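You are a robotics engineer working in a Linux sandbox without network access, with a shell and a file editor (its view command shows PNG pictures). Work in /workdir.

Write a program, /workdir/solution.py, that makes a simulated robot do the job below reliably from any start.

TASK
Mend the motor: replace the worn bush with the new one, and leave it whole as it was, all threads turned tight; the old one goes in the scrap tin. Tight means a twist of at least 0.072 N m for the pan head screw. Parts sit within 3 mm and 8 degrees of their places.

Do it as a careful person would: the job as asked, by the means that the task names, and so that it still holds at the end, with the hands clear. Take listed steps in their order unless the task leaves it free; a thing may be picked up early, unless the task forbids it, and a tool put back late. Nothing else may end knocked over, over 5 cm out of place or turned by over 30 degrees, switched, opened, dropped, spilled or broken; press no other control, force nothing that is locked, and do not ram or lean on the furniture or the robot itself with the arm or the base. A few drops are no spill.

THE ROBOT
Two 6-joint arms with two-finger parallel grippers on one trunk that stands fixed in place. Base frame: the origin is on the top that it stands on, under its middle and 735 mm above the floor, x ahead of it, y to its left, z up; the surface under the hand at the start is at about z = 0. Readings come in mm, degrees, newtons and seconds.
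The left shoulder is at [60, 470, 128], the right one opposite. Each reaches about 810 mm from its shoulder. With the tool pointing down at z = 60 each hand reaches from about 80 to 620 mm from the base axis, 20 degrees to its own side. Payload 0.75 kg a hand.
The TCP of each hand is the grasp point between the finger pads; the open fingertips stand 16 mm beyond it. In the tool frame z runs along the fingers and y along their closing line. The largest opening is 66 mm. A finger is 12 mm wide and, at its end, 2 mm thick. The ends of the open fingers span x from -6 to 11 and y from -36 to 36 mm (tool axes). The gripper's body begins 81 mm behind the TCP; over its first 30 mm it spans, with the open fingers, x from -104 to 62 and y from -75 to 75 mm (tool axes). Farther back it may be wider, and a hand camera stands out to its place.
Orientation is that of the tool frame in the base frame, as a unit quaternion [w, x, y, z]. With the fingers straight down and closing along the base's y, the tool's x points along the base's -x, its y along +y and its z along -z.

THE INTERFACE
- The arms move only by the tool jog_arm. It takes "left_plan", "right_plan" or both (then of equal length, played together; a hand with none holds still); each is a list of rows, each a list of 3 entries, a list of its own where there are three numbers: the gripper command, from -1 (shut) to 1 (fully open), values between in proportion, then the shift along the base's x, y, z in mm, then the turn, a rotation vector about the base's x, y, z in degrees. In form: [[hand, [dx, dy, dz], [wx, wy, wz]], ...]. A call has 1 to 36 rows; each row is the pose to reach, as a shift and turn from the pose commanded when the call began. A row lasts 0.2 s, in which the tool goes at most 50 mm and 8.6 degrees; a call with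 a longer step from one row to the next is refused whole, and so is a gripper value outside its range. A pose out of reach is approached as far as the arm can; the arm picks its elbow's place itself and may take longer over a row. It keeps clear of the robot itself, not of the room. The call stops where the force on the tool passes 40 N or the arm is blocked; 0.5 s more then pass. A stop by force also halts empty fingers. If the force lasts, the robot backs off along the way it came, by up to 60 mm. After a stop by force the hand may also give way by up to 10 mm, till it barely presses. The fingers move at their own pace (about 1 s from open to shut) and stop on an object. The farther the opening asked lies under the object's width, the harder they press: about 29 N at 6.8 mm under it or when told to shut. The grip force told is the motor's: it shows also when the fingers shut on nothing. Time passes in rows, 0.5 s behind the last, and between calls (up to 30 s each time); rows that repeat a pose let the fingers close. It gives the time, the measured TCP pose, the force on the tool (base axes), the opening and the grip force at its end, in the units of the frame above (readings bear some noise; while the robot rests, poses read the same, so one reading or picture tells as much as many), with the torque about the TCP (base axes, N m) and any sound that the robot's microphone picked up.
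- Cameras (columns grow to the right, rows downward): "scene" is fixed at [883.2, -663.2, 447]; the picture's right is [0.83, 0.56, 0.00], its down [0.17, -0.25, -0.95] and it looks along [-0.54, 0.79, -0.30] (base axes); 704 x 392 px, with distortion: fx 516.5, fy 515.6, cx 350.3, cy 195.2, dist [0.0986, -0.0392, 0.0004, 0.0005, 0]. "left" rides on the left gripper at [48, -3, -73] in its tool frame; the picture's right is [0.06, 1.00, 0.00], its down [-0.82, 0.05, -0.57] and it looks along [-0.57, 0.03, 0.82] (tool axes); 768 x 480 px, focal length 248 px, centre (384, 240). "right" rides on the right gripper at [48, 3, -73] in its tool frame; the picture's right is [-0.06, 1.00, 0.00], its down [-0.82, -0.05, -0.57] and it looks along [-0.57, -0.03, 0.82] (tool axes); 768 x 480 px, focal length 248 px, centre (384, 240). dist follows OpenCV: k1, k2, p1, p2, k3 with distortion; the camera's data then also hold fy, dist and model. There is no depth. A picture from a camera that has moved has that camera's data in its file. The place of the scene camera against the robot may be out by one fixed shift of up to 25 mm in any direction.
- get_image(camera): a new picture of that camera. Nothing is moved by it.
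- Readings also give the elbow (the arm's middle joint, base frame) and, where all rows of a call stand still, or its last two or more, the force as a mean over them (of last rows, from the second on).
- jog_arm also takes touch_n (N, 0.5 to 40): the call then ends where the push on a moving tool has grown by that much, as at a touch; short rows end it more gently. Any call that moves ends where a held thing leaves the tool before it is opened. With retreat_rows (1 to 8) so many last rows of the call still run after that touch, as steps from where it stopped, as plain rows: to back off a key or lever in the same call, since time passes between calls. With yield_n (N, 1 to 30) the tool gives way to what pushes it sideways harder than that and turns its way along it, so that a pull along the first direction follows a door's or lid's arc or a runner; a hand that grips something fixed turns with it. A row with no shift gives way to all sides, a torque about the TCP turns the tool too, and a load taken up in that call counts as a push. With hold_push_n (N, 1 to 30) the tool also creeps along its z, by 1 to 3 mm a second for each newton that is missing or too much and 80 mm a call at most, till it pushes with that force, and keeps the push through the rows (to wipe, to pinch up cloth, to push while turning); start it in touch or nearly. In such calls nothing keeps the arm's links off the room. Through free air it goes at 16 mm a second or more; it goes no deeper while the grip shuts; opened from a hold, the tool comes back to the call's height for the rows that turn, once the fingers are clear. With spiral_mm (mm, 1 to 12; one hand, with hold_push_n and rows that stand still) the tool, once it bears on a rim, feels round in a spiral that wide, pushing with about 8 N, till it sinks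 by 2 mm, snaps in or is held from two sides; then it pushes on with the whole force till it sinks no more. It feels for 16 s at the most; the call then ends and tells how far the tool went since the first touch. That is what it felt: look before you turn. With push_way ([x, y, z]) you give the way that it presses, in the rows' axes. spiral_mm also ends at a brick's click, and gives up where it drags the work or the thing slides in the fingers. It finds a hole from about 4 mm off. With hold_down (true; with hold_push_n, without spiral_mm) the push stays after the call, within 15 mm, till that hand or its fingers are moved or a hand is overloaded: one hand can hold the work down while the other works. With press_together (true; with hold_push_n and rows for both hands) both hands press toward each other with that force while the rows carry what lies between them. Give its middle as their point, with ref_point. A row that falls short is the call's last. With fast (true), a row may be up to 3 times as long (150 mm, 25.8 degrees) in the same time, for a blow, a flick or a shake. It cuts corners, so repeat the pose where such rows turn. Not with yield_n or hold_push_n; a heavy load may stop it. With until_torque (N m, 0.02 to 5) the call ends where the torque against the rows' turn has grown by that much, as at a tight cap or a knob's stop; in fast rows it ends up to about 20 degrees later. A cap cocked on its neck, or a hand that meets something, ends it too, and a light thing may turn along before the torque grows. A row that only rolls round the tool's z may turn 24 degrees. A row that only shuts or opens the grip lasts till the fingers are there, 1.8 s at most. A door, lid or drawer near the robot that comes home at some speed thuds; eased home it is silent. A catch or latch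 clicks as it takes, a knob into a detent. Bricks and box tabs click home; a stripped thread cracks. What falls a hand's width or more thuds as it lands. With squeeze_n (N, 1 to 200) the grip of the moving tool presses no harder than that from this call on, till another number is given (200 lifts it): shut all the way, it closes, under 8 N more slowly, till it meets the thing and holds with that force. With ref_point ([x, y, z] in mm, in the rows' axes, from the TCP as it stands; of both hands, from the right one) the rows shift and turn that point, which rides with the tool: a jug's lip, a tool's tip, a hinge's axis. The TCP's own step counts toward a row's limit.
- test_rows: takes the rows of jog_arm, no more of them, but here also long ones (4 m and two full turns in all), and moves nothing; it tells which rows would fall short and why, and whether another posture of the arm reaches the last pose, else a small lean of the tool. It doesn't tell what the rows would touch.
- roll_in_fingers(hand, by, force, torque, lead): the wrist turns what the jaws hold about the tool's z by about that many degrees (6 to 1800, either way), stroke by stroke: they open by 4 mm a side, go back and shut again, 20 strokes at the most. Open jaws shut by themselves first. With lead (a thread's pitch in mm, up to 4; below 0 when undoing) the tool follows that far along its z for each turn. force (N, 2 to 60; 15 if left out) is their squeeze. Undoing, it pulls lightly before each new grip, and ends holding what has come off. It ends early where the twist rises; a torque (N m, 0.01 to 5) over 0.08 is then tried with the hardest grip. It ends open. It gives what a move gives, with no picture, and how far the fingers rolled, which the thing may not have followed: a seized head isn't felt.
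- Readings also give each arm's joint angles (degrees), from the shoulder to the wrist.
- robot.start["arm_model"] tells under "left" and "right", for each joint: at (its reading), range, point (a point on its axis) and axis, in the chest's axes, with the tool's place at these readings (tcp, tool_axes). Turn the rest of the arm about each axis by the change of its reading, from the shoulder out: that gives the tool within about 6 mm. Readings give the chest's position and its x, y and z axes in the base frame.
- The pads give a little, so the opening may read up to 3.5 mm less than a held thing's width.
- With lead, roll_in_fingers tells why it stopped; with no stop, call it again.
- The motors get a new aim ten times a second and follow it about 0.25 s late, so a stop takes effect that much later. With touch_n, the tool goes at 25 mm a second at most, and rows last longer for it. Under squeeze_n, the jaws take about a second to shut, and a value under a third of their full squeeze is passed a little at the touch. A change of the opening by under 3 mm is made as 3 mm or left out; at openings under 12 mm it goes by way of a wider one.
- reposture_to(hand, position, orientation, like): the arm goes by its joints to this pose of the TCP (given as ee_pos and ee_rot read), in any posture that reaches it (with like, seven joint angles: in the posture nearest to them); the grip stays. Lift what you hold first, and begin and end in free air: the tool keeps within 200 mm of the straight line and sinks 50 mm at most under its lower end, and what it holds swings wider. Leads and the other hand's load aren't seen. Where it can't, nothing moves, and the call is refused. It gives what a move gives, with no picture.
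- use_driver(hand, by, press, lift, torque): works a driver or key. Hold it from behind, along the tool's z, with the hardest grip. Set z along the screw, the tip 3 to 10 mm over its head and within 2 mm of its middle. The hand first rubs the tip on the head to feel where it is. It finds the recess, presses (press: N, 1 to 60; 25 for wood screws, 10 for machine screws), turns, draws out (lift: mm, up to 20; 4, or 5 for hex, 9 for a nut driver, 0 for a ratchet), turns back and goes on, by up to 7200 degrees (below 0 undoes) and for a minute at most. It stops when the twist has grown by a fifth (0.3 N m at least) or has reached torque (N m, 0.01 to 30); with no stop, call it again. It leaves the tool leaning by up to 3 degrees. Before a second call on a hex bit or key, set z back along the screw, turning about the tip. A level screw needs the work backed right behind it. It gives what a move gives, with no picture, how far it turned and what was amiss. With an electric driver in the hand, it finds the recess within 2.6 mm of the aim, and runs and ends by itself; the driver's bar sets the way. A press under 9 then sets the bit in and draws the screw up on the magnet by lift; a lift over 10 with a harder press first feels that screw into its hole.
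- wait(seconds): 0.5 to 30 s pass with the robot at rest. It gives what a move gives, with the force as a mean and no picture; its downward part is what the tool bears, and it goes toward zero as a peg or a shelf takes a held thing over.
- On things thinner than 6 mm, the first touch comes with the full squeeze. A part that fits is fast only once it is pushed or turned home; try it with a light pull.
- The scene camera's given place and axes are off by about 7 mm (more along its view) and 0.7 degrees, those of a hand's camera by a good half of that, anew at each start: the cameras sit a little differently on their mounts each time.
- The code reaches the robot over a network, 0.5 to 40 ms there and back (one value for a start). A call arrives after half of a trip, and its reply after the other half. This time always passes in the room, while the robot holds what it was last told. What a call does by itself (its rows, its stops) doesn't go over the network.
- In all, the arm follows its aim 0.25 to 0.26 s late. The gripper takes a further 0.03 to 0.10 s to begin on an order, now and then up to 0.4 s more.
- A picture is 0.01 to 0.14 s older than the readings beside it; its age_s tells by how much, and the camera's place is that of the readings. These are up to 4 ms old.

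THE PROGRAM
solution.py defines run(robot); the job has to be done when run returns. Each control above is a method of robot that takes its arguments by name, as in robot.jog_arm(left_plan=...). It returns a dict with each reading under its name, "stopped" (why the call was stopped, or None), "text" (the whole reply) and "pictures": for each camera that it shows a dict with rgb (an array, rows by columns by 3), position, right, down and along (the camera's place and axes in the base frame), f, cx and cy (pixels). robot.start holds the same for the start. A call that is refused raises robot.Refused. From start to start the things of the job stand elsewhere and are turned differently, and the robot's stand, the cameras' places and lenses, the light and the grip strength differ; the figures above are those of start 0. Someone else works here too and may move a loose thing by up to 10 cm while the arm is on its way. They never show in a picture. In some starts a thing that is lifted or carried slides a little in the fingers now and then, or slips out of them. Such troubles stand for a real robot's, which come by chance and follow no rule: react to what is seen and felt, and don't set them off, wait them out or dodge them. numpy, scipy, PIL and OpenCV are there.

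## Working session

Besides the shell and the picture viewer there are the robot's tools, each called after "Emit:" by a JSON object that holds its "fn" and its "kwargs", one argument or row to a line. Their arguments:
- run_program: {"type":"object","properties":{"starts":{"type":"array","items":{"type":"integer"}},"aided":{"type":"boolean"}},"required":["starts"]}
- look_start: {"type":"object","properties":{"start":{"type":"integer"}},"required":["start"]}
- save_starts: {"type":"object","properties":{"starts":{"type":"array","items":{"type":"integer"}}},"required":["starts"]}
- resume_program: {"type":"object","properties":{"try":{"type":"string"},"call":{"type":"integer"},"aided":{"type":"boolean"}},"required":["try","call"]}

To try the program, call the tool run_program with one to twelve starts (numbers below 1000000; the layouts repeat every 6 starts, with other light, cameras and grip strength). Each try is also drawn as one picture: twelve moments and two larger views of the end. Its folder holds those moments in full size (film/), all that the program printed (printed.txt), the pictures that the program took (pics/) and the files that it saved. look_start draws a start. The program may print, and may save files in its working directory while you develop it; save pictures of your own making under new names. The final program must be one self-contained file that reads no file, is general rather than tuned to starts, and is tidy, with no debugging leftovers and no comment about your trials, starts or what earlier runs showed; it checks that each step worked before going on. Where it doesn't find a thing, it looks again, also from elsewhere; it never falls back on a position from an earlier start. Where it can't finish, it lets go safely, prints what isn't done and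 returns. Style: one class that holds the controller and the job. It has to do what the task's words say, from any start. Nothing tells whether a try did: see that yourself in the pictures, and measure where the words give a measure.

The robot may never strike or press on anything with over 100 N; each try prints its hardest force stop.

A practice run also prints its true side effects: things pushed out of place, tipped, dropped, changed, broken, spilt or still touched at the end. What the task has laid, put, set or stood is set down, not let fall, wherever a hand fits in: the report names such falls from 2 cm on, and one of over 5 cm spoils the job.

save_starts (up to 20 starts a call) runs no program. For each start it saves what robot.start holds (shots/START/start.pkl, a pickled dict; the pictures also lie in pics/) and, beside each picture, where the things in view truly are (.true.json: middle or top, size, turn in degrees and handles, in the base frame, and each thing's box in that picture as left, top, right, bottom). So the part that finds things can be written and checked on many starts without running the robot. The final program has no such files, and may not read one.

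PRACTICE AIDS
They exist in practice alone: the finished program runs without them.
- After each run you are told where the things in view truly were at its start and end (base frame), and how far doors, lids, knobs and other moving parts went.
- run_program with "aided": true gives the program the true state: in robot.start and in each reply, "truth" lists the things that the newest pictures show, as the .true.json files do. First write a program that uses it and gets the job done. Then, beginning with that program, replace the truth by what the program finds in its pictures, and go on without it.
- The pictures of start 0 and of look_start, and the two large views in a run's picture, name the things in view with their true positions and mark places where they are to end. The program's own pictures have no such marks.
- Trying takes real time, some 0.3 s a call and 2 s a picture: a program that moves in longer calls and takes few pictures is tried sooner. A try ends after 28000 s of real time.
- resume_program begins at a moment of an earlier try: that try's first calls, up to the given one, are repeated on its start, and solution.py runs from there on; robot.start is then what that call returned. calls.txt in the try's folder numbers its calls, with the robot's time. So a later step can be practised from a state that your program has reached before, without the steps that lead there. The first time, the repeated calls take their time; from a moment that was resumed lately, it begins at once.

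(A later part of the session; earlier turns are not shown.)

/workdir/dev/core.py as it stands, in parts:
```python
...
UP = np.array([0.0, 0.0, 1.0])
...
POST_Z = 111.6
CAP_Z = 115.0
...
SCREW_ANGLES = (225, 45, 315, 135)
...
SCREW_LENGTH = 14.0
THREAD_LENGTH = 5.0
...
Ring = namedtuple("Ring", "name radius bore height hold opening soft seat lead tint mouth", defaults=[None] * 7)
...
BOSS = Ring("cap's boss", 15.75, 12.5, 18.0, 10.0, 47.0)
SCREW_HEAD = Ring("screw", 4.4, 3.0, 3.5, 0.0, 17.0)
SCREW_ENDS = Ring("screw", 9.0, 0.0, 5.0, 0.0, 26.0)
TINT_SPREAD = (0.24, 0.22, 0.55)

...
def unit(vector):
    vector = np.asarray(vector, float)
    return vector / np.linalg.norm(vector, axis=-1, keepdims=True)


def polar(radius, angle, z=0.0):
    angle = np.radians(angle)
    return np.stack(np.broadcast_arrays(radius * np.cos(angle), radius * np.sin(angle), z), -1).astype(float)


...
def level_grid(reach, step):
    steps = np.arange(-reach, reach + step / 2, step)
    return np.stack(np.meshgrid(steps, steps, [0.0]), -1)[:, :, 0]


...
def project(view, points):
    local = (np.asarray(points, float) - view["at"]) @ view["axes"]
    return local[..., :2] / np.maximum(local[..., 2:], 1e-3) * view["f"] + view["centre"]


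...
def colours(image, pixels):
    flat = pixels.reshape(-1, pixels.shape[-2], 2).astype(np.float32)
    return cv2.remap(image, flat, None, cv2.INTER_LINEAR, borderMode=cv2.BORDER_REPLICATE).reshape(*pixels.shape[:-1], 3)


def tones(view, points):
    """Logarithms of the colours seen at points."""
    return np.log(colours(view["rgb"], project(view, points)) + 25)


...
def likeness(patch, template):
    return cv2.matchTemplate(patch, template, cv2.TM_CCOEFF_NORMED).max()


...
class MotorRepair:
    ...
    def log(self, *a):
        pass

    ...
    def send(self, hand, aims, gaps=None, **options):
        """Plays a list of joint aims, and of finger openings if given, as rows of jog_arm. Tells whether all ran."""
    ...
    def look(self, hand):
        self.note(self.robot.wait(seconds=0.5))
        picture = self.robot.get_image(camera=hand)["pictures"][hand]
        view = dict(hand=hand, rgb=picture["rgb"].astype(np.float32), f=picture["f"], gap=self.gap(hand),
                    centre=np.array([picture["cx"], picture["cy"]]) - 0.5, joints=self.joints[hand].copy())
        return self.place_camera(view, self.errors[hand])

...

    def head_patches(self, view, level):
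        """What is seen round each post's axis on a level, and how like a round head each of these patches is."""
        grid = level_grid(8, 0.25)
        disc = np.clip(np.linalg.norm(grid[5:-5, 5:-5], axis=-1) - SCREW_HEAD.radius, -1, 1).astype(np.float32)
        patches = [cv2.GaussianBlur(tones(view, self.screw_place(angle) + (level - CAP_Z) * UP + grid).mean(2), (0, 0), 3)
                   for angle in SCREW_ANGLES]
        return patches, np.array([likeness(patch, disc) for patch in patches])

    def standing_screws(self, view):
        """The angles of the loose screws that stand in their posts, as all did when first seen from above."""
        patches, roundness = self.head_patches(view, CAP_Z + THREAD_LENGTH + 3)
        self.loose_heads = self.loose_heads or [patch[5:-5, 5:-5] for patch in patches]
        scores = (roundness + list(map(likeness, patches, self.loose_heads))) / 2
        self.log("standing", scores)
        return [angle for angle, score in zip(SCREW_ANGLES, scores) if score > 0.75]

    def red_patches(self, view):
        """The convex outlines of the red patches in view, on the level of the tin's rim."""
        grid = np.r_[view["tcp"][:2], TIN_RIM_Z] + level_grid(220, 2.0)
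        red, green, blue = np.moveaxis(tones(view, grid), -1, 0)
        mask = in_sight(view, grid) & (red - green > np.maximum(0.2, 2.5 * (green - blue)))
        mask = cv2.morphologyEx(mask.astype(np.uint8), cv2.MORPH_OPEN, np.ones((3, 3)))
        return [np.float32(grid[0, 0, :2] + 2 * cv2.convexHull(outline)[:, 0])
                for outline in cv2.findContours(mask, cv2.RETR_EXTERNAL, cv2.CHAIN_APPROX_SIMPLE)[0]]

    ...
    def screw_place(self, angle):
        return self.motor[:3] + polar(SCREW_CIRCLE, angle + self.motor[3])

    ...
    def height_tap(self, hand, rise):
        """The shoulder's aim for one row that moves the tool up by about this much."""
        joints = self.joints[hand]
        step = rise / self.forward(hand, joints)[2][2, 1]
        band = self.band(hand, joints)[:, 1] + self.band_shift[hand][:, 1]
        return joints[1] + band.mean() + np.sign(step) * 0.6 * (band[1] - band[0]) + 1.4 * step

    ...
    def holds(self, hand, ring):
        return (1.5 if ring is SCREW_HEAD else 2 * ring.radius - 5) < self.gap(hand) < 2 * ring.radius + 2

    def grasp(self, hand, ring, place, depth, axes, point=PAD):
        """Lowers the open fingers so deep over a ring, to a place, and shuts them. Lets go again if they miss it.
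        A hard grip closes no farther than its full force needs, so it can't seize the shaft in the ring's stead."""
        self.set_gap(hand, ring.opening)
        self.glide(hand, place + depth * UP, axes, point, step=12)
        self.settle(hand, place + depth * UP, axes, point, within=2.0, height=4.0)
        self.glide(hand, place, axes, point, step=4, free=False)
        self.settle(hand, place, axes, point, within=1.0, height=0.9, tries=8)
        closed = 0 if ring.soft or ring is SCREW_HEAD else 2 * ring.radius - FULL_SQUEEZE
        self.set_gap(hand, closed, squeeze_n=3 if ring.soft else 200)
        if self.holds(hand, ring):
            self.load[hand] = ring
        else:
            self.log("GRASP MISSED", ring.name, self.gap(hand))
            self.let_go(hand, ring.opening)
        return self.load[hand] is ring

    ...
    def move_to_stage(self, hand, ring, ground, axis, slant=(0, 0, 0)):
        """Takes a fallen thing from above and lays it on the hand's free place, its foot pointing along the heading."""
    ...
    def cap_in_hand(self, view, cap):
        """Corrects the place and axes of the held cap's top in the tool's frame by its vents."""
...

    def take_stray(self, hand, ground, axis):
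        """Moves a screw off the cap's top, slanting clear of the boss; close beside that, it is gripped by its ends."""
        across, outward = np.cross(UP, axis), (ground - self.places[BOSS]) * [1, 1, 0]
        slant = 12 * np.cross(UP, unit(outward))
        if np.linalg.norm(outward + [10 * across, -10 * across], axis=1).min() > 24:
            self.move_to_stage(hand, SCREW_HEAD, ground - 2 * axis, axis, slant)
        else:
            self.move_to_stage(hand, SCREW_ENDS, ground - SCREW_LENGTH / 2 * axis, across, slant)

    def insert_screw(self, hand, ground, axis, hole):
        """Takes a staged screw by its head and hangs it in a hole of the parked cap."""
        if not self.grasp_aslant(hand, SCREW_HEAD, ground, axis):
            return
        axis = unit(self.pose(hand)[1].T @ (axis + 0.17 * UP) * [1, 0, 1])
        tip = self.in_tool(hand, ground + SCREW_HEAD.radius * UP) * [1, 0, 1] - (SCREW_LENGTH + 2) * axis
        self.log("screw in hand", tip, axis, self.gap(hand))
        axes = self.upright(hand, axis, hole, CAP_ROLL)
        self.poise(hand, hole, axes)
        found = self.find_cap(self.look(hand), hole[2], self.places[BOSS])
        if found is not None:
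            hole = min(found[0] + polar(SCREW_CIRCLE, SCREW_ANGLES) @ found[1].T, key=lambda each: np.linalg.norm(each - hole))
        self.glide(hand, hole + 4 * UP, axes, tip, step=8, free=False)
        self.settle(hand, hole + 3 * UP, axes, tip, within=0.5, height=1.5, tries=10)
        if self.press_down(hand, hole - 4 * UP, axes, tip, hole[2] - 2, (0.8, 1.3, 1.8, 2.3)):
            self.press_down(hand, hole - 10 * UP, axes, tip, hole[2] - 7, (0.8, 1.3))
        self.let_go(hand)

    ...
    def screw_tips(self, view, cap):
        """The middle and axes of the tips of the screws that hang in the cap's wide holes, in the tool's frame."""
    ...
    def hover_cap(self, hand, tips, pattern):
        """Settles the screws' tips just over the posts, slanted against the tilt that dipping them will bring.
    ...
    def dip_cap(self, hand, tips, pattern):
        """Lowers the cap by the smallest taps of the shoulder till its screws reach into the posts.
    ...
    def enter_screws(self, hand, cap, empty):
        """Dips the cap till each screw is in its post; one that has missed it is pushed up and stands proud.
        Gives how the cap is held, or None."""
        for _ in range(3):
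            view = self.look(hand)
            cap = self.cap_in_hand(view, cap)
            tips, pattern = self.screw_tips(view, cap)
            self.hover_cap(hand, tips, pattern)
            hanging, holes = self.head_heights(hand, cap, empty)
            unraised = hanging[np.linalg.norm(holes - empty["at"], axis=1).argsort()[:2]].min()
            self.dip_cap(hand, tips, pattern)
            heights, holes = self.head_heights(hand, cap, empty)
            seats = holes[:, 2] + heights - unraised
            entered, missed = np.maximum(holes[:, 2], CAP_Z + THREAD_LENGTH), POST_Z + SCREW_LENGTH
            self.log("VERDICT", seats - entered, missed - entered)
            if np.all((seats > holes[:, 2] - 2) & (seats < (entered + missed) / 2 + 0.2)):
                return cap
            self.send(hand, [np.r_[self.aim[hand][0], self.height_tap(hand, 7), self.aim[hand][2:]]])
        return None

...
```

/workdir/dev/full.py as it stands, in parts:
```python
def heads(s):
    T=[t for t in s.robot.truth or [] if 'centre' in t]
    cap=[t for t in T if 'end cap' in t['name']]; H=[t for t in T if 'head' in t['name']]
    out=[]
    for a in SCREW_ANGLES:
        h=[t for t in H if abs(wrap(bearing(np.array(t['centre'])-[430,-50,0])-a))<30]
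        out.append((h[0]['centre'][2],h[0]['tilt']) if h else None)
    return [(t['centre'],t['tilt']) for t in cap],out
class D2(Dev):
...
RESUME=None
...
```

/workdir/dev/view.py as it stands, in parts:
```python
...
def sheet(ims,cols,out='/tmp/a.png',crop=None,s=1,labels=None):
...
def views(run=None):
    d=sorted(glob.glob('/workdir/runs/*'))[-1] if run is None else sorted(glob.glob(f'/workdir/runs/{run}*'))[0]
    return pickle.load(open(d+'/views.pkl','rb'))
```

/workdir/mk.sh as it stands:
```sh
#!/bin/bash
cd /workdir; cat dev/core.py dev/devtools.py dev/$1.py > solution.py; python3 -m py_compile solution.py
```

```bash
cd /workdir && cat dev/exp37.py; cat dev/view.py; for s in 134 139; do echo == $s; grep -nE "^.{0,14}(stray|GRASP|SLIPPED|VERDICT|set down|FAIL|Unfinished|screw in hand|lying)" runs/065_start$s/log.txt | cut -c1-150 | head -70; done
```

```text
def heads(s):
    T=[t for t in s.robot.truth or [] if 'centre' in t]
    cap=[t for t in T if 'end cap' in t['name']]; H=[t for t in T if 'head' in t['name']]
    out=[]
    for a in SCREW_ANGLES:
        h=[t for t in H if abs(wrap(bearing(np.array(t['centre'])-[430,-50,0])-a))<30]
        out.append((h[0]['centre'][2],h[0]['tilt']) if h else None)
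    return [(t['centre'],t['tilt']) for t in cap],out
def T(s,*n):
    return [(t['name'][-8:],t['centre'],t['tilt']) for t in s.robot.truth or [] if any(k in t['name'] for k in n) and 'centre' in t]
class D2(Dev):
    first=True
    def head_heights(s,hand,cap,empty):
        h=super().head_heights(hand,cap,empty); s.log('TRUE',heads(s)); return h
    def enter_screws(s,hand,cap,empty):
        if not s.first: return super().enter_screws(hand,cap,empty)
        s.first=False; rng=np.random.default_rng(int(s.motor[0]*100))
        for k in range(12):
            view=s.look(hand); cap=s.cap_in_hand(view,cap); tips,pattern=s.screw_tips(view,cap)
            off=polar(0 if k<6 else 1.8+0.2*(k-6),rng.uniform(0,360)); tips=tips+pattern@off
            s.hover_cap(hand,tips,pattern)
            hanging,holes=s.head_heights(hand,cap,empty)
            unraised=hanging[np.linalg.norm(holes-empty['at'],axis=1).argsort()[:2]].min()
            s.dip_cap(hand,tips,pattern)
            heights,holes=s.head_heights(hand,cap,empty); tr=heads(s)[1]
            seats=holes[:,2]+heights-unraised; entered=np.maximum(holes[:,2],CAP_Z+THREAD_LENGTH)
            v=s.look(hand); tr=[a or b for a,b in zip(tr,heads(s)[1])]
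            s.views[-1].update(dip=k,holes=holes,entered=entered,excess=seats-entered,tr=tr,off=off,hanging=hanging,heights=heights,cap=s.pose(hand,cap.top)[0],capaxes=s.pose(hand)[1]@cap.axes)
            s.log('DIP',k,off[:2],'excess',seats-entered,'round',s.head_patches(v,entered.mean()+3)[1],tr,T(s,'customer'))
            if k>=8 and any(t and t[1]>12 for t in tr) or any(t and t[1]>45 for t in tr): s.log('FORCED'); return cap
            s.send(hand,[np.r_[s.aim[hand][0],s.height_tap(hand,7),s.aim[hand][2:]]])
        return None
def go(s):
    st=s.steps()
    for k in range(6): st[k][1](*st[k][2:])
    s.checkpoint('capoff')
    s.put_cap_on('right','left'); s.checkpoint('capon'); s.log('TRUTH',T(s,'head','cap','customer'))
def run(robot):
    s=D2(robot); s.guarded(lambda: go(s))
import pickle,sys,numpy as np,cv2,glob
def load(run):
    d=glob.glob(f'/workdir/runs/{int(run):03d}_*')[0] if str(run).isdigit() else run
    return pickle.load(open(d+'/log.pkl','rb'))
def pics(run,name=None): return [e for e in load(run) if e['tag']=='pic' and (name is None or e['name']==name)]
def sheet(ims,cols,out='/tmp/a.png',crop=None,s=1,labels=None):
    L=[]
    for i,im in enumerate(ims):
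        if crop: im=im[crop[1]:crop[3],crop[0]:crop[2]]
        if s!=1: im=cv2.resize(im,None,fx=s,fy=s,interpolation=cv2.INTER_CUBIC if s>1 else cv2.INTER_AREA)
        im=np.ascontiguousarray(im)
        cv2.putText(im,str(labels[i] if labels else i),(4,14),0,0.45,(0,255,0),1)
        L.append(im)
    h=max(i.shape[0] for i in L); w=max(i.shape[1] for i in L)
    W=np.zeros((h*((len(L)+cols-1)//cols),w*min(cols,len(L)),3),np.uint8)
    for i,im in enumerate(L): W[(i//cols)*h:(i//cols)*h+im.shape[0],(i%cols)*w:(i%cols)*w+im.shape[1]]=im
    cv2.imwrite(out,W[:,:,::-1])
def views(run=None):
    d=sorted(glob.glob('/workdir/runs/*'))[-1] if run is None else sorted(glob.glob(f'/workdir/runs/{run}*'))[0]
    return pickle.load(open(d+'/views.pkl','rb'))
== 134
92:[498 1026s] set down cap's boss [-0.4  -0.02 -0.48] [-4.0, -1.7, 10.4]
100:[511 1038s] stray 0.14 [-6.61 31.03 -0.18] -47.96
409:[820 1316s] set down cap's boss [ 2.93 -0.37  0.36] [0.0, 0.4, 2.7]
416:[833 1327s] stray 0.59 [41.   21.5   0.19] 52.81
420:[846 1351s] set down screw [-2.04 -0.16 -0.09] [-8.9, -4.9, 6.4]
426:[855 1362s] stray 0.56 [ 13.47 -21.61   0.15] 76.83
428:[862 1369s] lying screw 0.45 [ 551.24 -188.83   15.5 ] [-0.96  0.28  0.  ]
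431:[874 1390s] screw in hand [-3.13  0.   27.63] [ 0.54  0.   -0.84] 7.8
442:[899 1426s] stray 0.5 [ 13.16 -21.27   0.17] 76.9
445:[911 1445s] GRASP MISSED screw 11.5
451:[920 1460s] stray 0.56 [ 11.21 -20.86   0.11] 88.81
454:[936 1483s] GRASP MISSED screw 11.5
460:[945 1497s] stray 0.54 [ 11.28 -20.87   0.13] 88.99
463:[959 1517s] GRASP MISSED screw 11.8
469:[968 1532s] stray 0.54 [ 12.57 -21.28   0.15] 80.31
472:[983 1554s] GRASP MISSED screw 11.9
478:[992 1568s] stray 0.58 [  9.57 -20.53   0.15] 91.4
481:[1008 1590s] GRASP MISSED screw 11.8
487:[1017 1604s] stray 0.57 [  9.35 -21.     0.11] 91.52
490:[1033 1626s] GRASP MISSED screw 12.0
496:[1042 1640s] stray 0.58 [  9.6  -20.52   0.12] 91.57
499:[1059 1664s] GRASP MISSED screw 12.0
505:[1068 1677s] stray 0.54 [  9.64 -20.62   0.05] 91.62
508:[1083 1698s] GRASP MISSED screw 11.0
514:[1092 1712s] stray 0.57 [ 11.08 -21.27   0.09] 88.26
517:[1107 1734s] GRASP MISSED screw 11.8
525:[1129 1760s] stray 0.65 [  7.39 -19.95   0.18] 99.53
528:[1144 1781s] GRASP MISSED screw 11.3
534:[1153 1795s] stray 0.66 [  7.57 -19.6    0.1 ] 99.65
537:[1169 1817s] GRASP MISSED screw 12.0
543:[1178 1831s] stray 0.66 [  7.34 -20.     0.12] 99.75
546:[1193 1852s] GRASP MISSED screw 11.9
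552:[1202 1866s] stray 0.64 [  7.34 -20.03   0.13] 99.81
555:[1218 1888s] GRASP MISSED screw 11.2
561:[1227 1902s] stray 0.67 [  7.26 -20.04   0.17] 99.84
564:[1242 1923s] GRASP MISSED screw 12.1
570:[1251 1936s] stray 0.66 [  7.29 -20.03   0.11] 99.91
573:[1266 1958s] GRASP MISSED screw 11.6
579:[1275 1971s] stray 0.65 [  7.26 -20.     0.09] 99.96
582:[1291 1994s] GRASP MISSED screw 12.1
588:[1300 2007s] stray 0.65 [  7.25 -20.04   0.08] 99.99
591:[1315 2029s] GRASP MISSED screw 11.5
597:[1324 2042s] stray 0.65 [  7.03 -20.54   0.06] 104.03
600:[1340 2065s] GRASP MISSED screw 12.2
608:[1360 2088s] stray 0.67 [  7.57 -19.94   0.1 ] 100.07
611:[1376 2110s] GRASP MISSED screw 12.1
617:[1385 2124s] stray 0.67 [  7.54 -19.91   0.09] 100.12
620:[1401 2146s] GRASP MISSED screw 12.4
635:    raise Unfinished("a screw that fell out of the cap could not be put back")
636:<run_path>.Unfinished: a screw that fell out of the cap could not be put back
== 139
87:[498 978s] set down cap's boss [0.9  0.65 0.55] [-3.7, -0.6, 7.5]
95:[511 989s] stray -0.01 [-9.46 34.17 -0.28] -2.77
408:[839 1291s] set down cap's boss [0.24 1.66 0.19] [-4.7, -0.2, 10.8]
415:[852 1301s] stray 0.69 [-9.1  17.34 -0.18] -63.38
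418:[867 1322s] GRASP MISSED screw 11.5
424:[876 1335s] stray 0.68 [-9.55 17.51 -0.2 ] -63.42
427:[892 1357s] GRASP MISSED screw 11.8
433:[901 1370s] stray 0.72 [-9.13 17.36 -0.14] -63.43
436:[916 1391s] GRASP MISSED screw 11.8
442:[925 1404s] stray 0.66 [-9.75 17.1  -0.14] -63.47
445:[940 1425s] GRASP MISSED screw 11.8
451:[949 1438s] stray 0.7 [-9.58 17.45 -0.11] -63.47
454:[965 1460s] GRASP MISSED screw 12.2
460:[974 1473s] stray 0.72 [-9.17 17.35 -0.17] -63.67
463:[992 1497s] GRASP MISSED screw 12.0
469:[1001 1510s] stray 0.69 [-9.64 17.48 -0.13] -63.77
472:[1017 1532s] GRASP MISSED screw 12.5
478:[1026 1545s] stray 0.67 [-9.87 17.07 -0.14] -63.76
481:[1041 1566s] GRASP MISSED screw 12.2
487:[1050 1579s] stray 0.7 [-9.42 16.95 -0.16] -63.79
490:[1065 1600s] GRASP MISSED screw 12.5
496:[1074 1613s] stray 0.64 [-9.87 17.04 -0.14] -63.82
499:[1090 1635s] GRASP MISSED screw 12.2
505:[1099 1648s] stray 0.65 [-9.88 17.09 -0.11] -63.81
508:[1114 1669s] GRASP MISSED screw 12.0
514:[1123 1682s] stray 0.68 [-9.47 16.87 -0.16] -63.88
517:[1138 1703s] GRASP MISSED screw 12.5
523:[1147 1716s] stray 0.67 [-9.51 16.9  -0.13] -63.89
526:[1162 1737s] GRASP MISSED screw 12.0
532:[1171 1751s] stray 0.72 [-9.26 17.26 -0.15] -63.87
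535:[1186 1772s] GRASP MISSED screw 11.8
541:[1195 1785s] stray 0.7 [-9.26 17.36 -0.16] -63.96
544:[1210 1806s] GRASP MISSED screw 12.0
550:[1219 1819s] stray 0.68 [-9.65 17.48 -0.11] -63.98
553:[1234 1840s] GRASP MISSED screw 12.0
561:[1254 1862s] stray 0.65 [-9.59 17.2  -0.16] -63.99
564:[1270 1884s] GRASP MISSED screw 12.0
570:[1279 1897s] stray 0.66 [-9.32 17.59 -0.11] -64.07
573:[1295 1919s] GRASP MISSED screw 12.5
579:[1304 1932s] stray 0.62 [-9.33 17.58 -0.12] -64.03
582:[1320 1954s] GRASP MISSED screw 11.5
588:[1329 1967s] stray 0.66 [-9.   17.44 -0.17] -64.08
591:[1344 1988s] GRASP MISSED screw 11.5
597:[1353 2001s] stray 0.66 [-9.25 17.01 -0.16] -64.11
600:[1368 2022s] GRASP MISSED screw 11.5
606:[1377 2036s] stray 0.64 [-9.21 17.03 -0.18] -64.14
609:[1394 2058s] GRASP MISSED screw 12.5
615:[1403 2071s] stray 0.63 [  4.68 -45.46   0.39] -112.15
619:[1417 2095s] set down screw [-0.   -0.5  -0.25] [-0.3, -1.0, 8.6]
634:    raise Unfinished("a screw that fell out of the cap could not be put back")
635:<run_path>.Unfinished: a screw that fell out of the cap could not be put back
```

```bash
cd /workdir && cat dev/devtools.py | head -70; cat > /tmp/v.py <<'E'
import sys; sys.path.insert(0,'dev')
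from view import *
from core import *
ims=[];lab=[]
for s in (134,139,141,138,132,133):
    V=views(f'065_start{s}')
    sel=[v for v in V if v['hand']=='right' and abs(v['at'][2]-198)<12 and np.linalg.norm(v['at'][:2]-[500,-322])<25]
    print(s,len(V),len(sel))
    for i in (1,min(3,len(sel)-1),len(sel)-1):
        v=sel[i]
        g=np.array([500,-322,53.])+level_grid(62,0.4)
        im=colours(np.float32(v['rgb']),project(v,g)).astype(np.uint8)[::-1]
        ims.append(im);lab.append(f'{s}/{i}')
sheet(ims,6,labels=lab)
E
python3 /tmp/v.py
```

```text
import pickle, time, traceback, glob
np.set_printoptions(precision=2, suppress=True, linewidth=220)
class Counted:
    def __init__(s, r): s.r=r; s.n=0; s.start=r.start; s.Refused=r.Refused; s.truth=None; s.f=None
    def __getattr__(s, k):
        f=getattr(s.r,k)
        def g(**kw):
            o=f(**kw); s.n+=1
            if o.get('truth'): s.truth=o['truth']
            return o
        return g
class Dev(MotorRepair):
    def __init__(s, robot, resume=None):
        s.lf=open('log.txt','w'); s.snaps=0; s.views=[]; s.rec=[]; s.t0=time.time(); s.verbose=False
        r=Counted(robot)
        if resume:
            st=pickle.load(open(resume,'rb')); r.n=st.pop('n'); s.__dict__.update(st); s.robot=r; s.load={h:None for h in HANDS}; s.places={q:st.get('places',{})[q.name] for q in (SLINGER,FELT,RETAINER,WORN_BUSH,NEW_BUSH,BOSS,SCREW_HEAD) if q.name in st.get('places',{})}
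        else: super().__init__(r)
    def log(s,*a):
        if not s.verbose and isinstance(a[0],str) and a[0].startswith('  '): return
        print(f'[{s.robot.n} {s.reading["t"]:.0f}s]',*[round(float(x),2) if isinstance(x,(float,np.floating)) else x for x in a],file=s.lf,flush=True)
    def note(s,reply):
        o=super().note(reply)
        if 'heard' in reply.get('text',''): s.log('HEARD',reply['text'].partition('heard:')[2].split('\n')[0],reply.get('heard'))
        return o
    def send(s,hand,aims,gaps=None,**o):
        q0=s.joints[hand].copy(); a0=s.aim[hand].copy(); ok=super().send(hand,aims,gaps,**o); r=s.reading
        s.rec.append(dict(hand=hand,q0=q0,a0=a0,aims=np.array(aims),q=s.joints[hand].copy(),F=r[hand+'_ft_force'],M=r[hand+'_moment'],t=r['t'],ok=ok,n=s.robot.n,gap=s.gap(hand))); return ok
    def look(s,hand):
        v=super().look(hand); v['id']=len(s.views)
        s.views.append(dict(v,rgb=v['rgb'].astype(np.uint8),n=s.robot.n,truth=s.robot.truth,motor=None if s.motor is None else s.motor.copy(),errors=s.errors[hand].copy())); s.log('view',v['id'],hand,'tip',v['tcp']+v['tool']@TIP,'gap',v['gap']); return v
    def tr(s,*names):
        T=s.robot.truth
        if isinstance(T,dict): T=T.get('things',T)
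        return [(t['name'][-8:],t.get('centre'),t.get('yaw'),t.get('tilt')) for t in (T or []) if any(n in t['name'] for n in names) and 'centre' in t]
    def screw_heads_(s,view,feet,axis):
        s.log('true heads',[(t['centre'],t['tilt']) for t in s.robot.truth or [] if ('head' in t['name'] or 'cap' in t['name']) and 'centre' in t]); return super().screw_heads(view,feet,axis)
    def st(s,h,tag=''):
        o=s.reading; p,R=s.pose(h)
        s.log(tag,'tip',p,'z',R[:,2],'q',s.joints[h],'F',o[h+'_ft_force'],'M',o[h+'_moment'],'gap',o[h+'_finger_gap'],o[h+'_gripper_force'],o['stopped'] or '')
    def extra(s):
        return ' | '.join(l for l in s.reading['text'].split('\n') if not l.startswith(('left_','right_','t:','chest')))
    def checkpoint(s,name):
        st={k:v for k,v in s.__dict__.items() if k not in('robot','lf','views','t0','verbose','rec','load')}; st['n']=s.robot.n
        st['reading']={k:v for k,v in s.reading.items() if k!='pictures'}
        st={k:({kk.name:vv for kk,vv in v.items()} if k=='places' else v) for k,v in st.items()}
        pickle.dump(st,open(f'ck_{name}.pkl','wb')); s.log('CHECKPOINT',name,'call',s.robot.n)
    def guarded(s,f):
        try: f()
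        except Exception: s.log(traceback.format_exc())
        s.log('real',time.time()-s.t0); pickle.dump(s.views,open('views.pkl','wb')); pickle.dump((s.rec,s.chain),open('rec.pkl','wb'))
134 114 25
139 106 25
141 101 15
138 111 23
132 111 13
133 92 6
```

View /tmp/a.png

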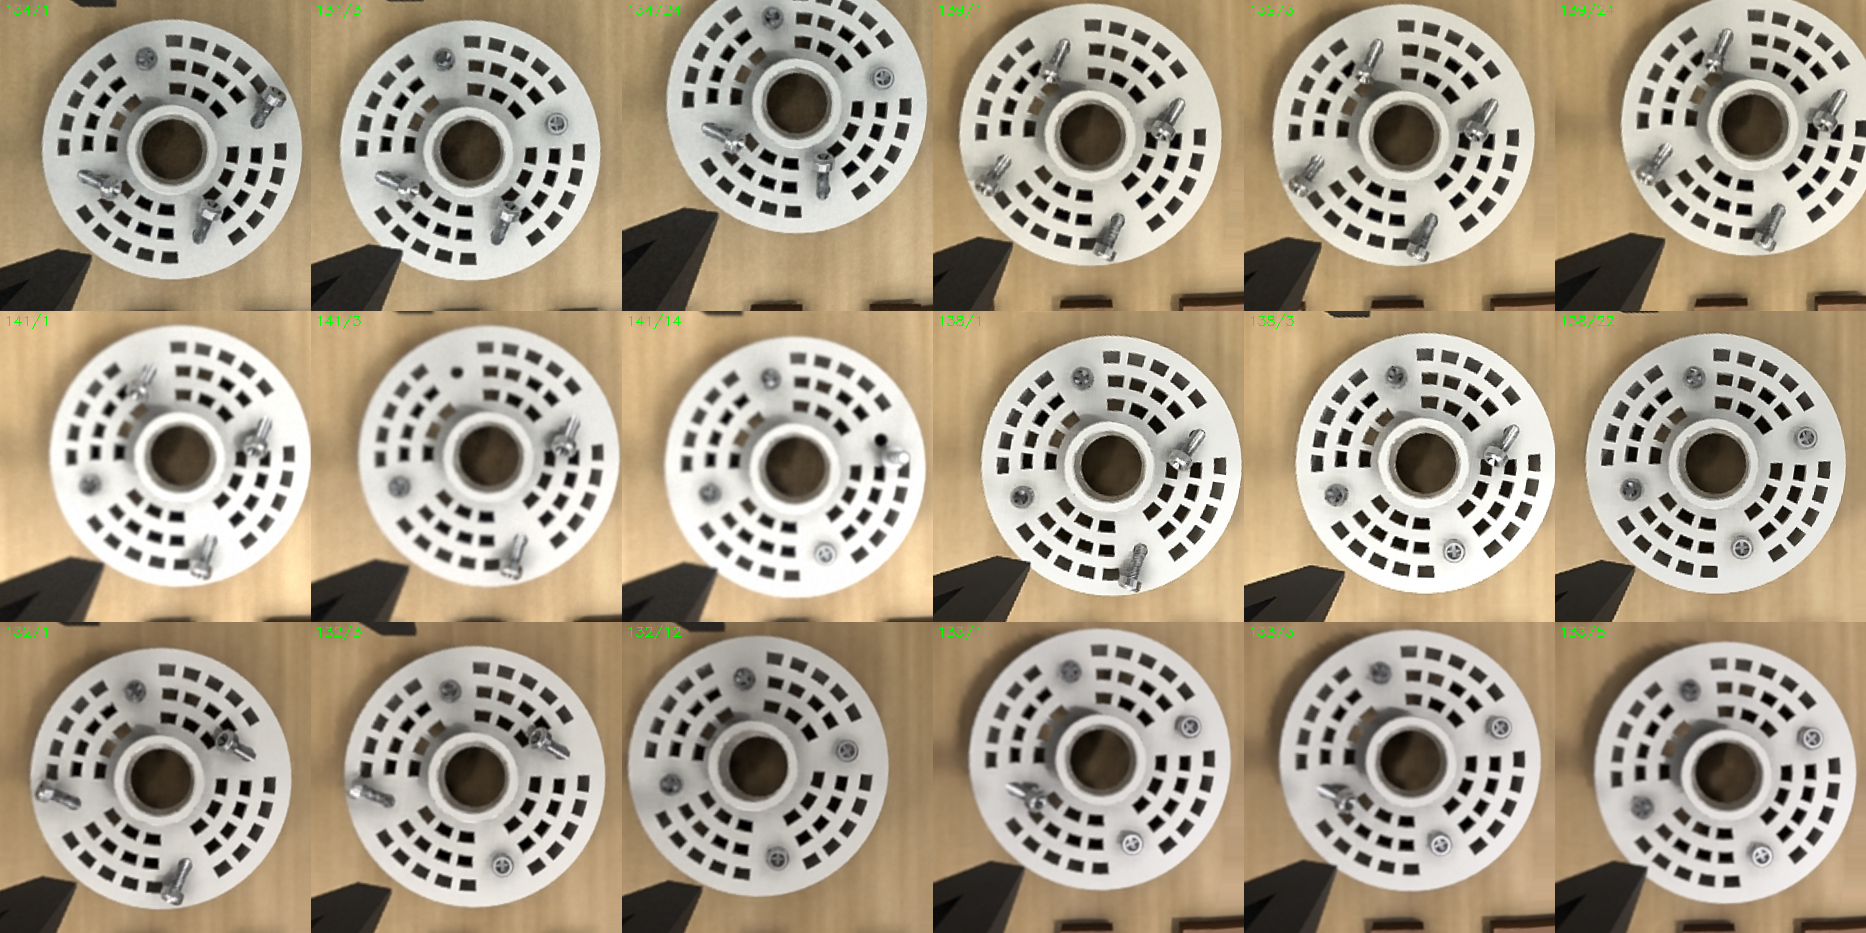

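```bash
cd /workdir && cp dev/core.py dev/core_v11.py && python3 - <<'E'
p='dev/core.py'; s=open(p).read()
def rep(a,b):
    global s
    assert s.count(a)==1,(s.count(a),a)
    s=s.replace(a,b)
rep('''SCREW_ENDS = Ring("screw", 9.0, 0.0, 5.0, 0.0, 26.0)
''','''SCREW_SHANK = SCREW_HEAD._replace(opening=13.0)
SCREW_ENDS = SCREW_HEAD._replace(radius=9.0, opening=26.0)
SCREW_GRIPS = (SCREW_HEAD, SCREW_SHANK, SCREW_ENDS)
''')
rep('''(1.5 if ring is SCREW_HEAD else 2 * ring.radius - 5)''','''(1.5 if ring in SCREW_GRIPS else 2 * ring.radius - 5)''')
rep('''closed = 0 if ring.soft or ring is SCREW_HEAD else''','''closed = 0 if ring.soft or ring in SCREW_GRIPS else''')
a=s.index('    def take_stray('); b=s.index('    def insert_screw(')
s=s[:a]+'''    def take_stray(self, hand, head, axis):
        """Moves a screw off the cap's top: by its head, shank or ends, whichever keeps the fingers clear of the boss."""
        def room(ring, place, way):
            fingers = place + np.linspace(-5, 5, 5)[:, None, None] * way + np.outer([-1, 1], np.cross(UP, way)) * (ring.opening / 2 + 2)
            return min(22.0, np.linalg.norm((fingers - self.places[BOSS])[..., :2], axis=-1).min())

        grips = zip(SCREW_GRIPS, head - np.outer([2, 10, 7], axis), (axis, axis, np.cross(UP, axis)))
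        slant = 12 * unit(np.cross(UP, head - self.places[BOSS]))
        self.move_to_stage(hand, *max(grips, key=lambda grip: room(*grip)), slant)

'''+s[b:]
rep('''            entered, missed = np.maximum(holes[:, 2], CAP_Z + THREAD_LENGTH), POST_Z + SCREW_LENGTH
            self.log("VERDICT", seats - entered, missed - entered)
            if np.all((seats > holes[:, 2] - 2) & (seats < (entered + missed) / 2 + 0.2)):
''','''            entered = np.maximum(holes[:, 2], CAP_Z + THREAD_LENGTH)
            self.log("VERDICT", seats - entered)
            if np.all((seats > holes[:, 2] - 2) & (seats < entered + 1.4)):
''')
a=s.index('    def head_patches('); b=s.index('    def red_patches(')
s=s[:a]+'''    def standing_screws(self, view):
        """The angles of the loose screws that stand in their posts: round, and as they were when first seen from above."""
        grid = level_grid(8, 0.25)
        disc = np.clip(np.linalg.norm(grid[5:-5, 5:-5], axis=-1) - SCREW_HEAD.radius, -1, 1).astype(np.float32)
        patches = [cv2.GaussianBlur(tones(view, self.screw_place(angle) + (THREAD_LENGTH + 3) * UP + grid).mean(2), (0, 0), 3)
                   for angle in SCREW_ANGLES]
        self.loose_heads = self.loose_heads or [patch[5:-5, 5:-5] for patch in patches]
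        scores = [(likeness(patch, disc) + likeness(patch, first)) / 2 for patch, first in zip(patches, self.loose_heads)]
        self.log("standing", np.array(scores))
        return [angle for angle, score in zip(SCREW_ANGLES, scores) if score > 0.75]

'''+s[b:]
open(p,'w').write(s)
E
cat dev/full.py; grep -h "standing" runs/065_start1*/log.txt | cut -c1-70 | awk '{$1="";$2="";print}' | paste - - - - | head -20; for s in 141; do grep -nE "^.{0,14}(stray|GRASP|SLIPPED|VERDICT|set down|FAIL|Unfinished|screw in hand|lying|pressing)" runs/065_start$s/log.txt | cut -c1-150 | head -50; done
```

```text
def heads(s):
    T=[t for t in s.robot.truth or [] if 'centre' in t]
    cap=[t for t in T if 'end cap' in t['name']]; H=[t for t in T if 'head' in t['name']]
    out=[]
    for a in SCREW_ANGLES:
        h=[t for t in H if abs(wrap(bearing(np.array(t['centre'])-[430,-50,0])-a))<30]
        out.append((h[0]['centre'][2],h[0]['tilt']) if h else None)
    return [(t['centre'],t['tilt']) for t in cap],out
class D2(Dev):
    offs=[]
    def head_heights(s,hand,cap,empty):
        h=super().head_heights(hand,cap,empty); s.views[-1].update(cap=s.pose(hand,cap.top)[0],capaxes=s.pose(hand)[1]@cap.axes,empty=empty['id'],heights=h[0]); s.log('TRUE',heads(s)); return h
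    def screw_tips(s,view,cap):
        t,p=super().screw_tips(view,cap)
        if s.offs:
            o=s.offs.pop(0); t=t+p@np.array(o); s.log('OFFSET',o)
        return t,p
def T(s,*n):
    return [(t['name'][-8:],t['centre'],t['tilt']) for t in s.robot.truth or [] if any(k in t['name'] for k in n) and 'centre' in t]
NAMES='cal u225 u45 u315 u135 capoff off0 off1 off2 off3 way scrap swap on0 on1 on2 on3 capon t225 t45 t315 t135 end'.split()
def go(s):
    steps=s.steps()
    if not hasattr(s,'step'): s.step=0
    while s.step<len(steps):
        name=NAMES[s.step]; _,f,*a=steps[s.step]; f(*a); s.step+=1; s.checkpoint(name)
        s.log('TRUTH',T(s,'head','cap','customer') if name[0] in 'cute' else T(s,'bush','felt','retainer','slinger','customer'))
RESUME=None
def run(robot):
    s=D2(robot,RESUME); s.guarded(lambda: go(s))
  standing [0.94 0.97 0.94 0.93]	  standing [0.37 0.45 0.15 0.93]	  standing [0.38 0.5 0.21 0.94]	  standing [0.9 0.92 0.94 0.89]
  standing [0.9 0.93 0.88 0.85]	  standing [0.28 0.93 0.86 0.87]	  standing [0.29 0.92 0.86 0.87]	  standing [0.93 0.93 0.87 0.82]
  standing [0.93 0.96 0.96 0.95]	  standing [0.55 0.69 0.72 0.95]	  standing [0.47 0.71 0.7 0.94]	  standing [0.92 0.97 0.95 0.92]
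  standing [0.42 0.95 0.53 0.91]	  standing [0.37 0.95 0.55 0.93]	  standing [0.91 0.96 0.94 0.91]	  standing [0.94 0.96 0.94 0.92]
  standing [0.93 0.94 0.94 0.91]	  standing [0.94 0.94 0.93 0.95]	  standing [0.95 0.44 0.93 0.92]	  standing [0.9 0.55 0.78 0.89]
  standing [0.93 0.92 0.91 0.88]	  standing [0.92 0.95 0.96 0.91]	  standing [0.88 0.26 0.2 0.9 ]	  standing [0.9 0.27 0.18 0.88]
  standing [0.93 0.95 0.95 0.88]	  standing [0.93 0.96 0.94 0.93]	  standing [ 0. -0.05 0.22 0.1 ]	  standing [-0.03 -0.04 0.18 0.1 ]
  standing [0.95 0.96 0.94 0.93]	  standing [0.94 0.58 0.75 0.6 ]	  standing [0.93 0.51 0.8 0.53]	  standing [0.93 0.95 0.94 0.92]
  standing [0.92 0.96 0.94 0.94]	  standing [ 0.93 -0.07 -0.09 0.08]	  standing [ 0.89 -0.04 0. 0.1 ]	  standing [0.95 0.96 0.94 0.89]
  standing [0.56 0.5 0.51 0.48]	  standing [0.54 0.39 0.47 0.57]	  standing [0.93 0.95 0.91 0.89]	  standing [0.94 0.95 0.94 0.94]
  standing [0.92 0.95 0.29 0.89]	  standing [0.93 0.93 0.33 0.92]	  standing [0.86 0.94 0.93 0.88]	
73:[465 939s] set down cap's boss [ 0.57 -0.57 -0.  ] [-2.8, -1.1, 5.5]
81:[478 950s] stray -0.06 [-11.78  33.84  -0.43] 176.06
310:[718 1163s] pressing 0.6 [0.56 0.38 0.08] [4.4, 5.3, 0.4] 29.0
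311:[719 1166s] pressing 1.0 [-0.15 -0.32 -0.38] [4.9, 7.3, -0.3] 29.0
327:[742 1193s] set down cap's boss [ 1.74  2.14 -0.08] [0.4, 1.3, 4.9]
334:[755 1204s] stray 0.61 [-15.71  29.46  -0.42] 110.86
338:[776 1232s] set down screw [2.79 2.03 1.93] [2.4, 1.3, 4.9]
344:[785 1242s] stray 0.53 [  8.24 -45.15   0.44] -108.38
346:[792 1250s] lying screw 0.57 [ 566.43 -190.56   15.5 ] [ 0.98 -0.21  0.  ]
350:[812 1285s] set down screw [0.62 0.42 0.44] [-0.7, -0.7, 8.0]
356:[821 1295s] stray 0.58 [  8.75 -45.3    0.67] -104.27
358:[828 1302s] lying screw 0.58 [ 559.55 -192.48   15.5 ] [-1.  0.  0.]
361:[838 1320s] screw in hand [-2.11 -0.   26.75] [ 0.53  0.   -0.85] 7.9
364:[851 1339s] pressing 0.8 [-0.45  0.39 -3.55] [0.7, -0.4, 0.7] 7.9
365:[852 1340s] pressing 0.8 [ 1.2   1.71 -0.51] [-1.4, -0.7, 7.3] 7.9
371:[861 1350s] stray 0.58 [  8.75 -45.32   0.5 ] -104.27
375:[877 1375s] set down screw [ 0.08 -0.69  4.22] [-3.9, -1.4, 7.8]
381:[886 1390s] stray 0.44 [24.72  7.43  0.09] 139.36
383:[893 1398s] lying screw 0.61 [ 554.89 -192.71   15.5 ] [-0.98  0.21  0.  ]
386:[903 1416s] screw in hand [-1.92  0.   27.1 ] [ 0.53  0.   -0.85] 7.6
389:[911 1432s] pressing 0.8 [-0.31  0.57 -3.24] [0.0, -0.2, 1.2] 7.9
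390:[912 1433s] pressing 0.8 [ 1.36  0.59 -0.95] [-1.1, 1.0, 5.6] 7.9
396:[921 1442s] stray 0.52 [24.42  2.74  0.16] -133.84
399:[932 1461s] GRASP MISSED screw 11.9
405:[941 1477s] stray 0.54 [24.47  3.35  0.1 ] -132.45
408:[952 1496s] GRASP MISSED screw 11.2
414:[961 1512s] stray 0.56 [24.85  4.24  0.08] -126.13
417:[970 1529s] GRASP MISSED screw 11.2
423:[979 1544s] stray 0.52 [23.39  5.33  0.14] -132.78
426:[994 1567s] GRASP MISSED screw 11.6
432:[1003 1582s] stray 0.51 [23.    6.66  0.08] -134.95
435:[1018 1606s] GRASP MISSED screw 11.2
441:[1027 1621s] stray 0.53 [24.54  5.08  0.08] -123.01
444:[1037 1639s] GRASP MISSED screw 11.6
450:[1046 1654s] stray 0.54 [22.99  6.79  0.04] -134.67
453:[1061 1678s] GRASP MISSED screw 12.2
464:[1089 1715s] set down cap's boss [-0.91 -2.03 -0.87] [-7.1, -0.3, 15.4]
471:[1102 1726s] stray 0.13 [42.72  1.3   0.34] -23.67
473:[1109 1734s] lying screw 0.0
475:[1115 1744s] lying screw 0.0
477:[1119 1747s] lying screw 0.0
479:[1123 1750s] lying screw 0.0
481:[1127 1754s] lying screw 0.0
483:[1131 1757s] lying screw 0.0
485:[1135 1761s] lying screw 0.0
500:    lying = lying or self.search_screw(hand)
503:    raise Unfinished("a screw that fell out of the cap was not found")
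504:<run_path>.Unfinished: a screw that fell out of the cap was not found
```

```bash
cd /workdir && python3 - <<'E'
s=open('dev/full.py').read()
s=s.replace("def T(s,*n):",'''    force=False
    def enter_screws(s,hand,cap,empty):
        if not s.force: return super().enter_screws(hand,cap,empty)
        s.force=False; rng=np.random.default_rng(int(s.motor[0]*100))
        for k in range(5):
            view=s.look(hand); cap=s.cap_in_hand(view,cap); tips,pattern=s.screw_tips(view,cap)
            off=polar(2.2+0.2*k,rng.uniform(0,360)); tips=tips+pattern@off
            s.hover_cap(hand,tips,pattern); s.dip_cap(hand,tips,pattern)
            s.look(empty['hand']); tr=heads(s)[1]; s.look(hand); tr=[a or b for a,b in zip(tr,heads(s)[1])]
            s.log('DIP',k,off[:2],tr)
            if any(t and t[1]>12 for t in tr): s.log('FORCED'); return cap
            s.send(hand,[np.r_[s.aim[hand][0],s.height_tap(hand,7),s.aim[hand][2:]]])
        return None
def T(s,*n):''')
s=s.replace("s=D2(robot,RESUME); s.guarded","s=D2(robot,RESUME); s.force=round(robot.start['left_ee_pos'][0]*10)%2==0; s.log('FORCE',s.force); s.guarded")
open('dev/exp38.py','w').write(s)
E
./mk.sh exp38; cat > /tmp/t.py <<'E'
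import sys; sys.path.insert(0,'dev')
from core import *
class M(MotorRepair):
    def __init__(s): s.places={BOSS:np.array([0,0,12.])}
    def move_to_stage(s,hand,ring,g,a,sl): print(SCREW_GRIPS.index(ring),g.round(1),a.round(2),sl.round(1))
m=M()
for h,b in (((13.47,-21.61),76.8),((7.3,-20),100),((-9.1,17.3),-63),((24.5,2.7),-134),((41,21.5),53),((22,0),90),((25,0),90),((27,0),60),((36,0),0)):
    print(h,b,end=' '); m.take_stray('right',np.r_[h,53.],polar(1,b))
E
python3 /tmp/t.py
```

```text
(13.47, -21.61) 76.8 1 [ 11.2 -31.3  53. ] [0.23 0.97 0.  ] [10.2  6.3 -0. ]
(7.3, -20) 100 1 [  9.  -29.8  53. ] [-0.17  0.98  0.  ] [11.3  4.1 -0. ]
(-9.1, 17.3) -63 1 [-13.6  26.2  53. ] [ 0.45 -0.89  0.  ] [-10.6  -5.6   0. ]
(24.5, 2.7) -134 1 [31.4  9.9 53. ] [-0.69 -0.72  0.  ] [-1.3 11.9  0. ]
(41, 21.5) 53 0 [39.8 19.9 53. ] [0.6 0.8 0. ] [-5.6 10.6  0. ]
(22, 0) 90 2 [22. -7. 53.] [-1.  0.  0.] [ 0. 12.  0.]
(25, 0) 90 2 [25. -7. 53.] [-1.  0.  0.] [ 0. 12.  0.]
(27, 0) 60 2 [23.5 -6.1 53. ] [-0.87  0.5   0.  ] [ 0. 12.  0.]
(36, 0) 0 0 [34.  0. 53.] [1. 0. 0.] [ 0. 12.  0.]
```

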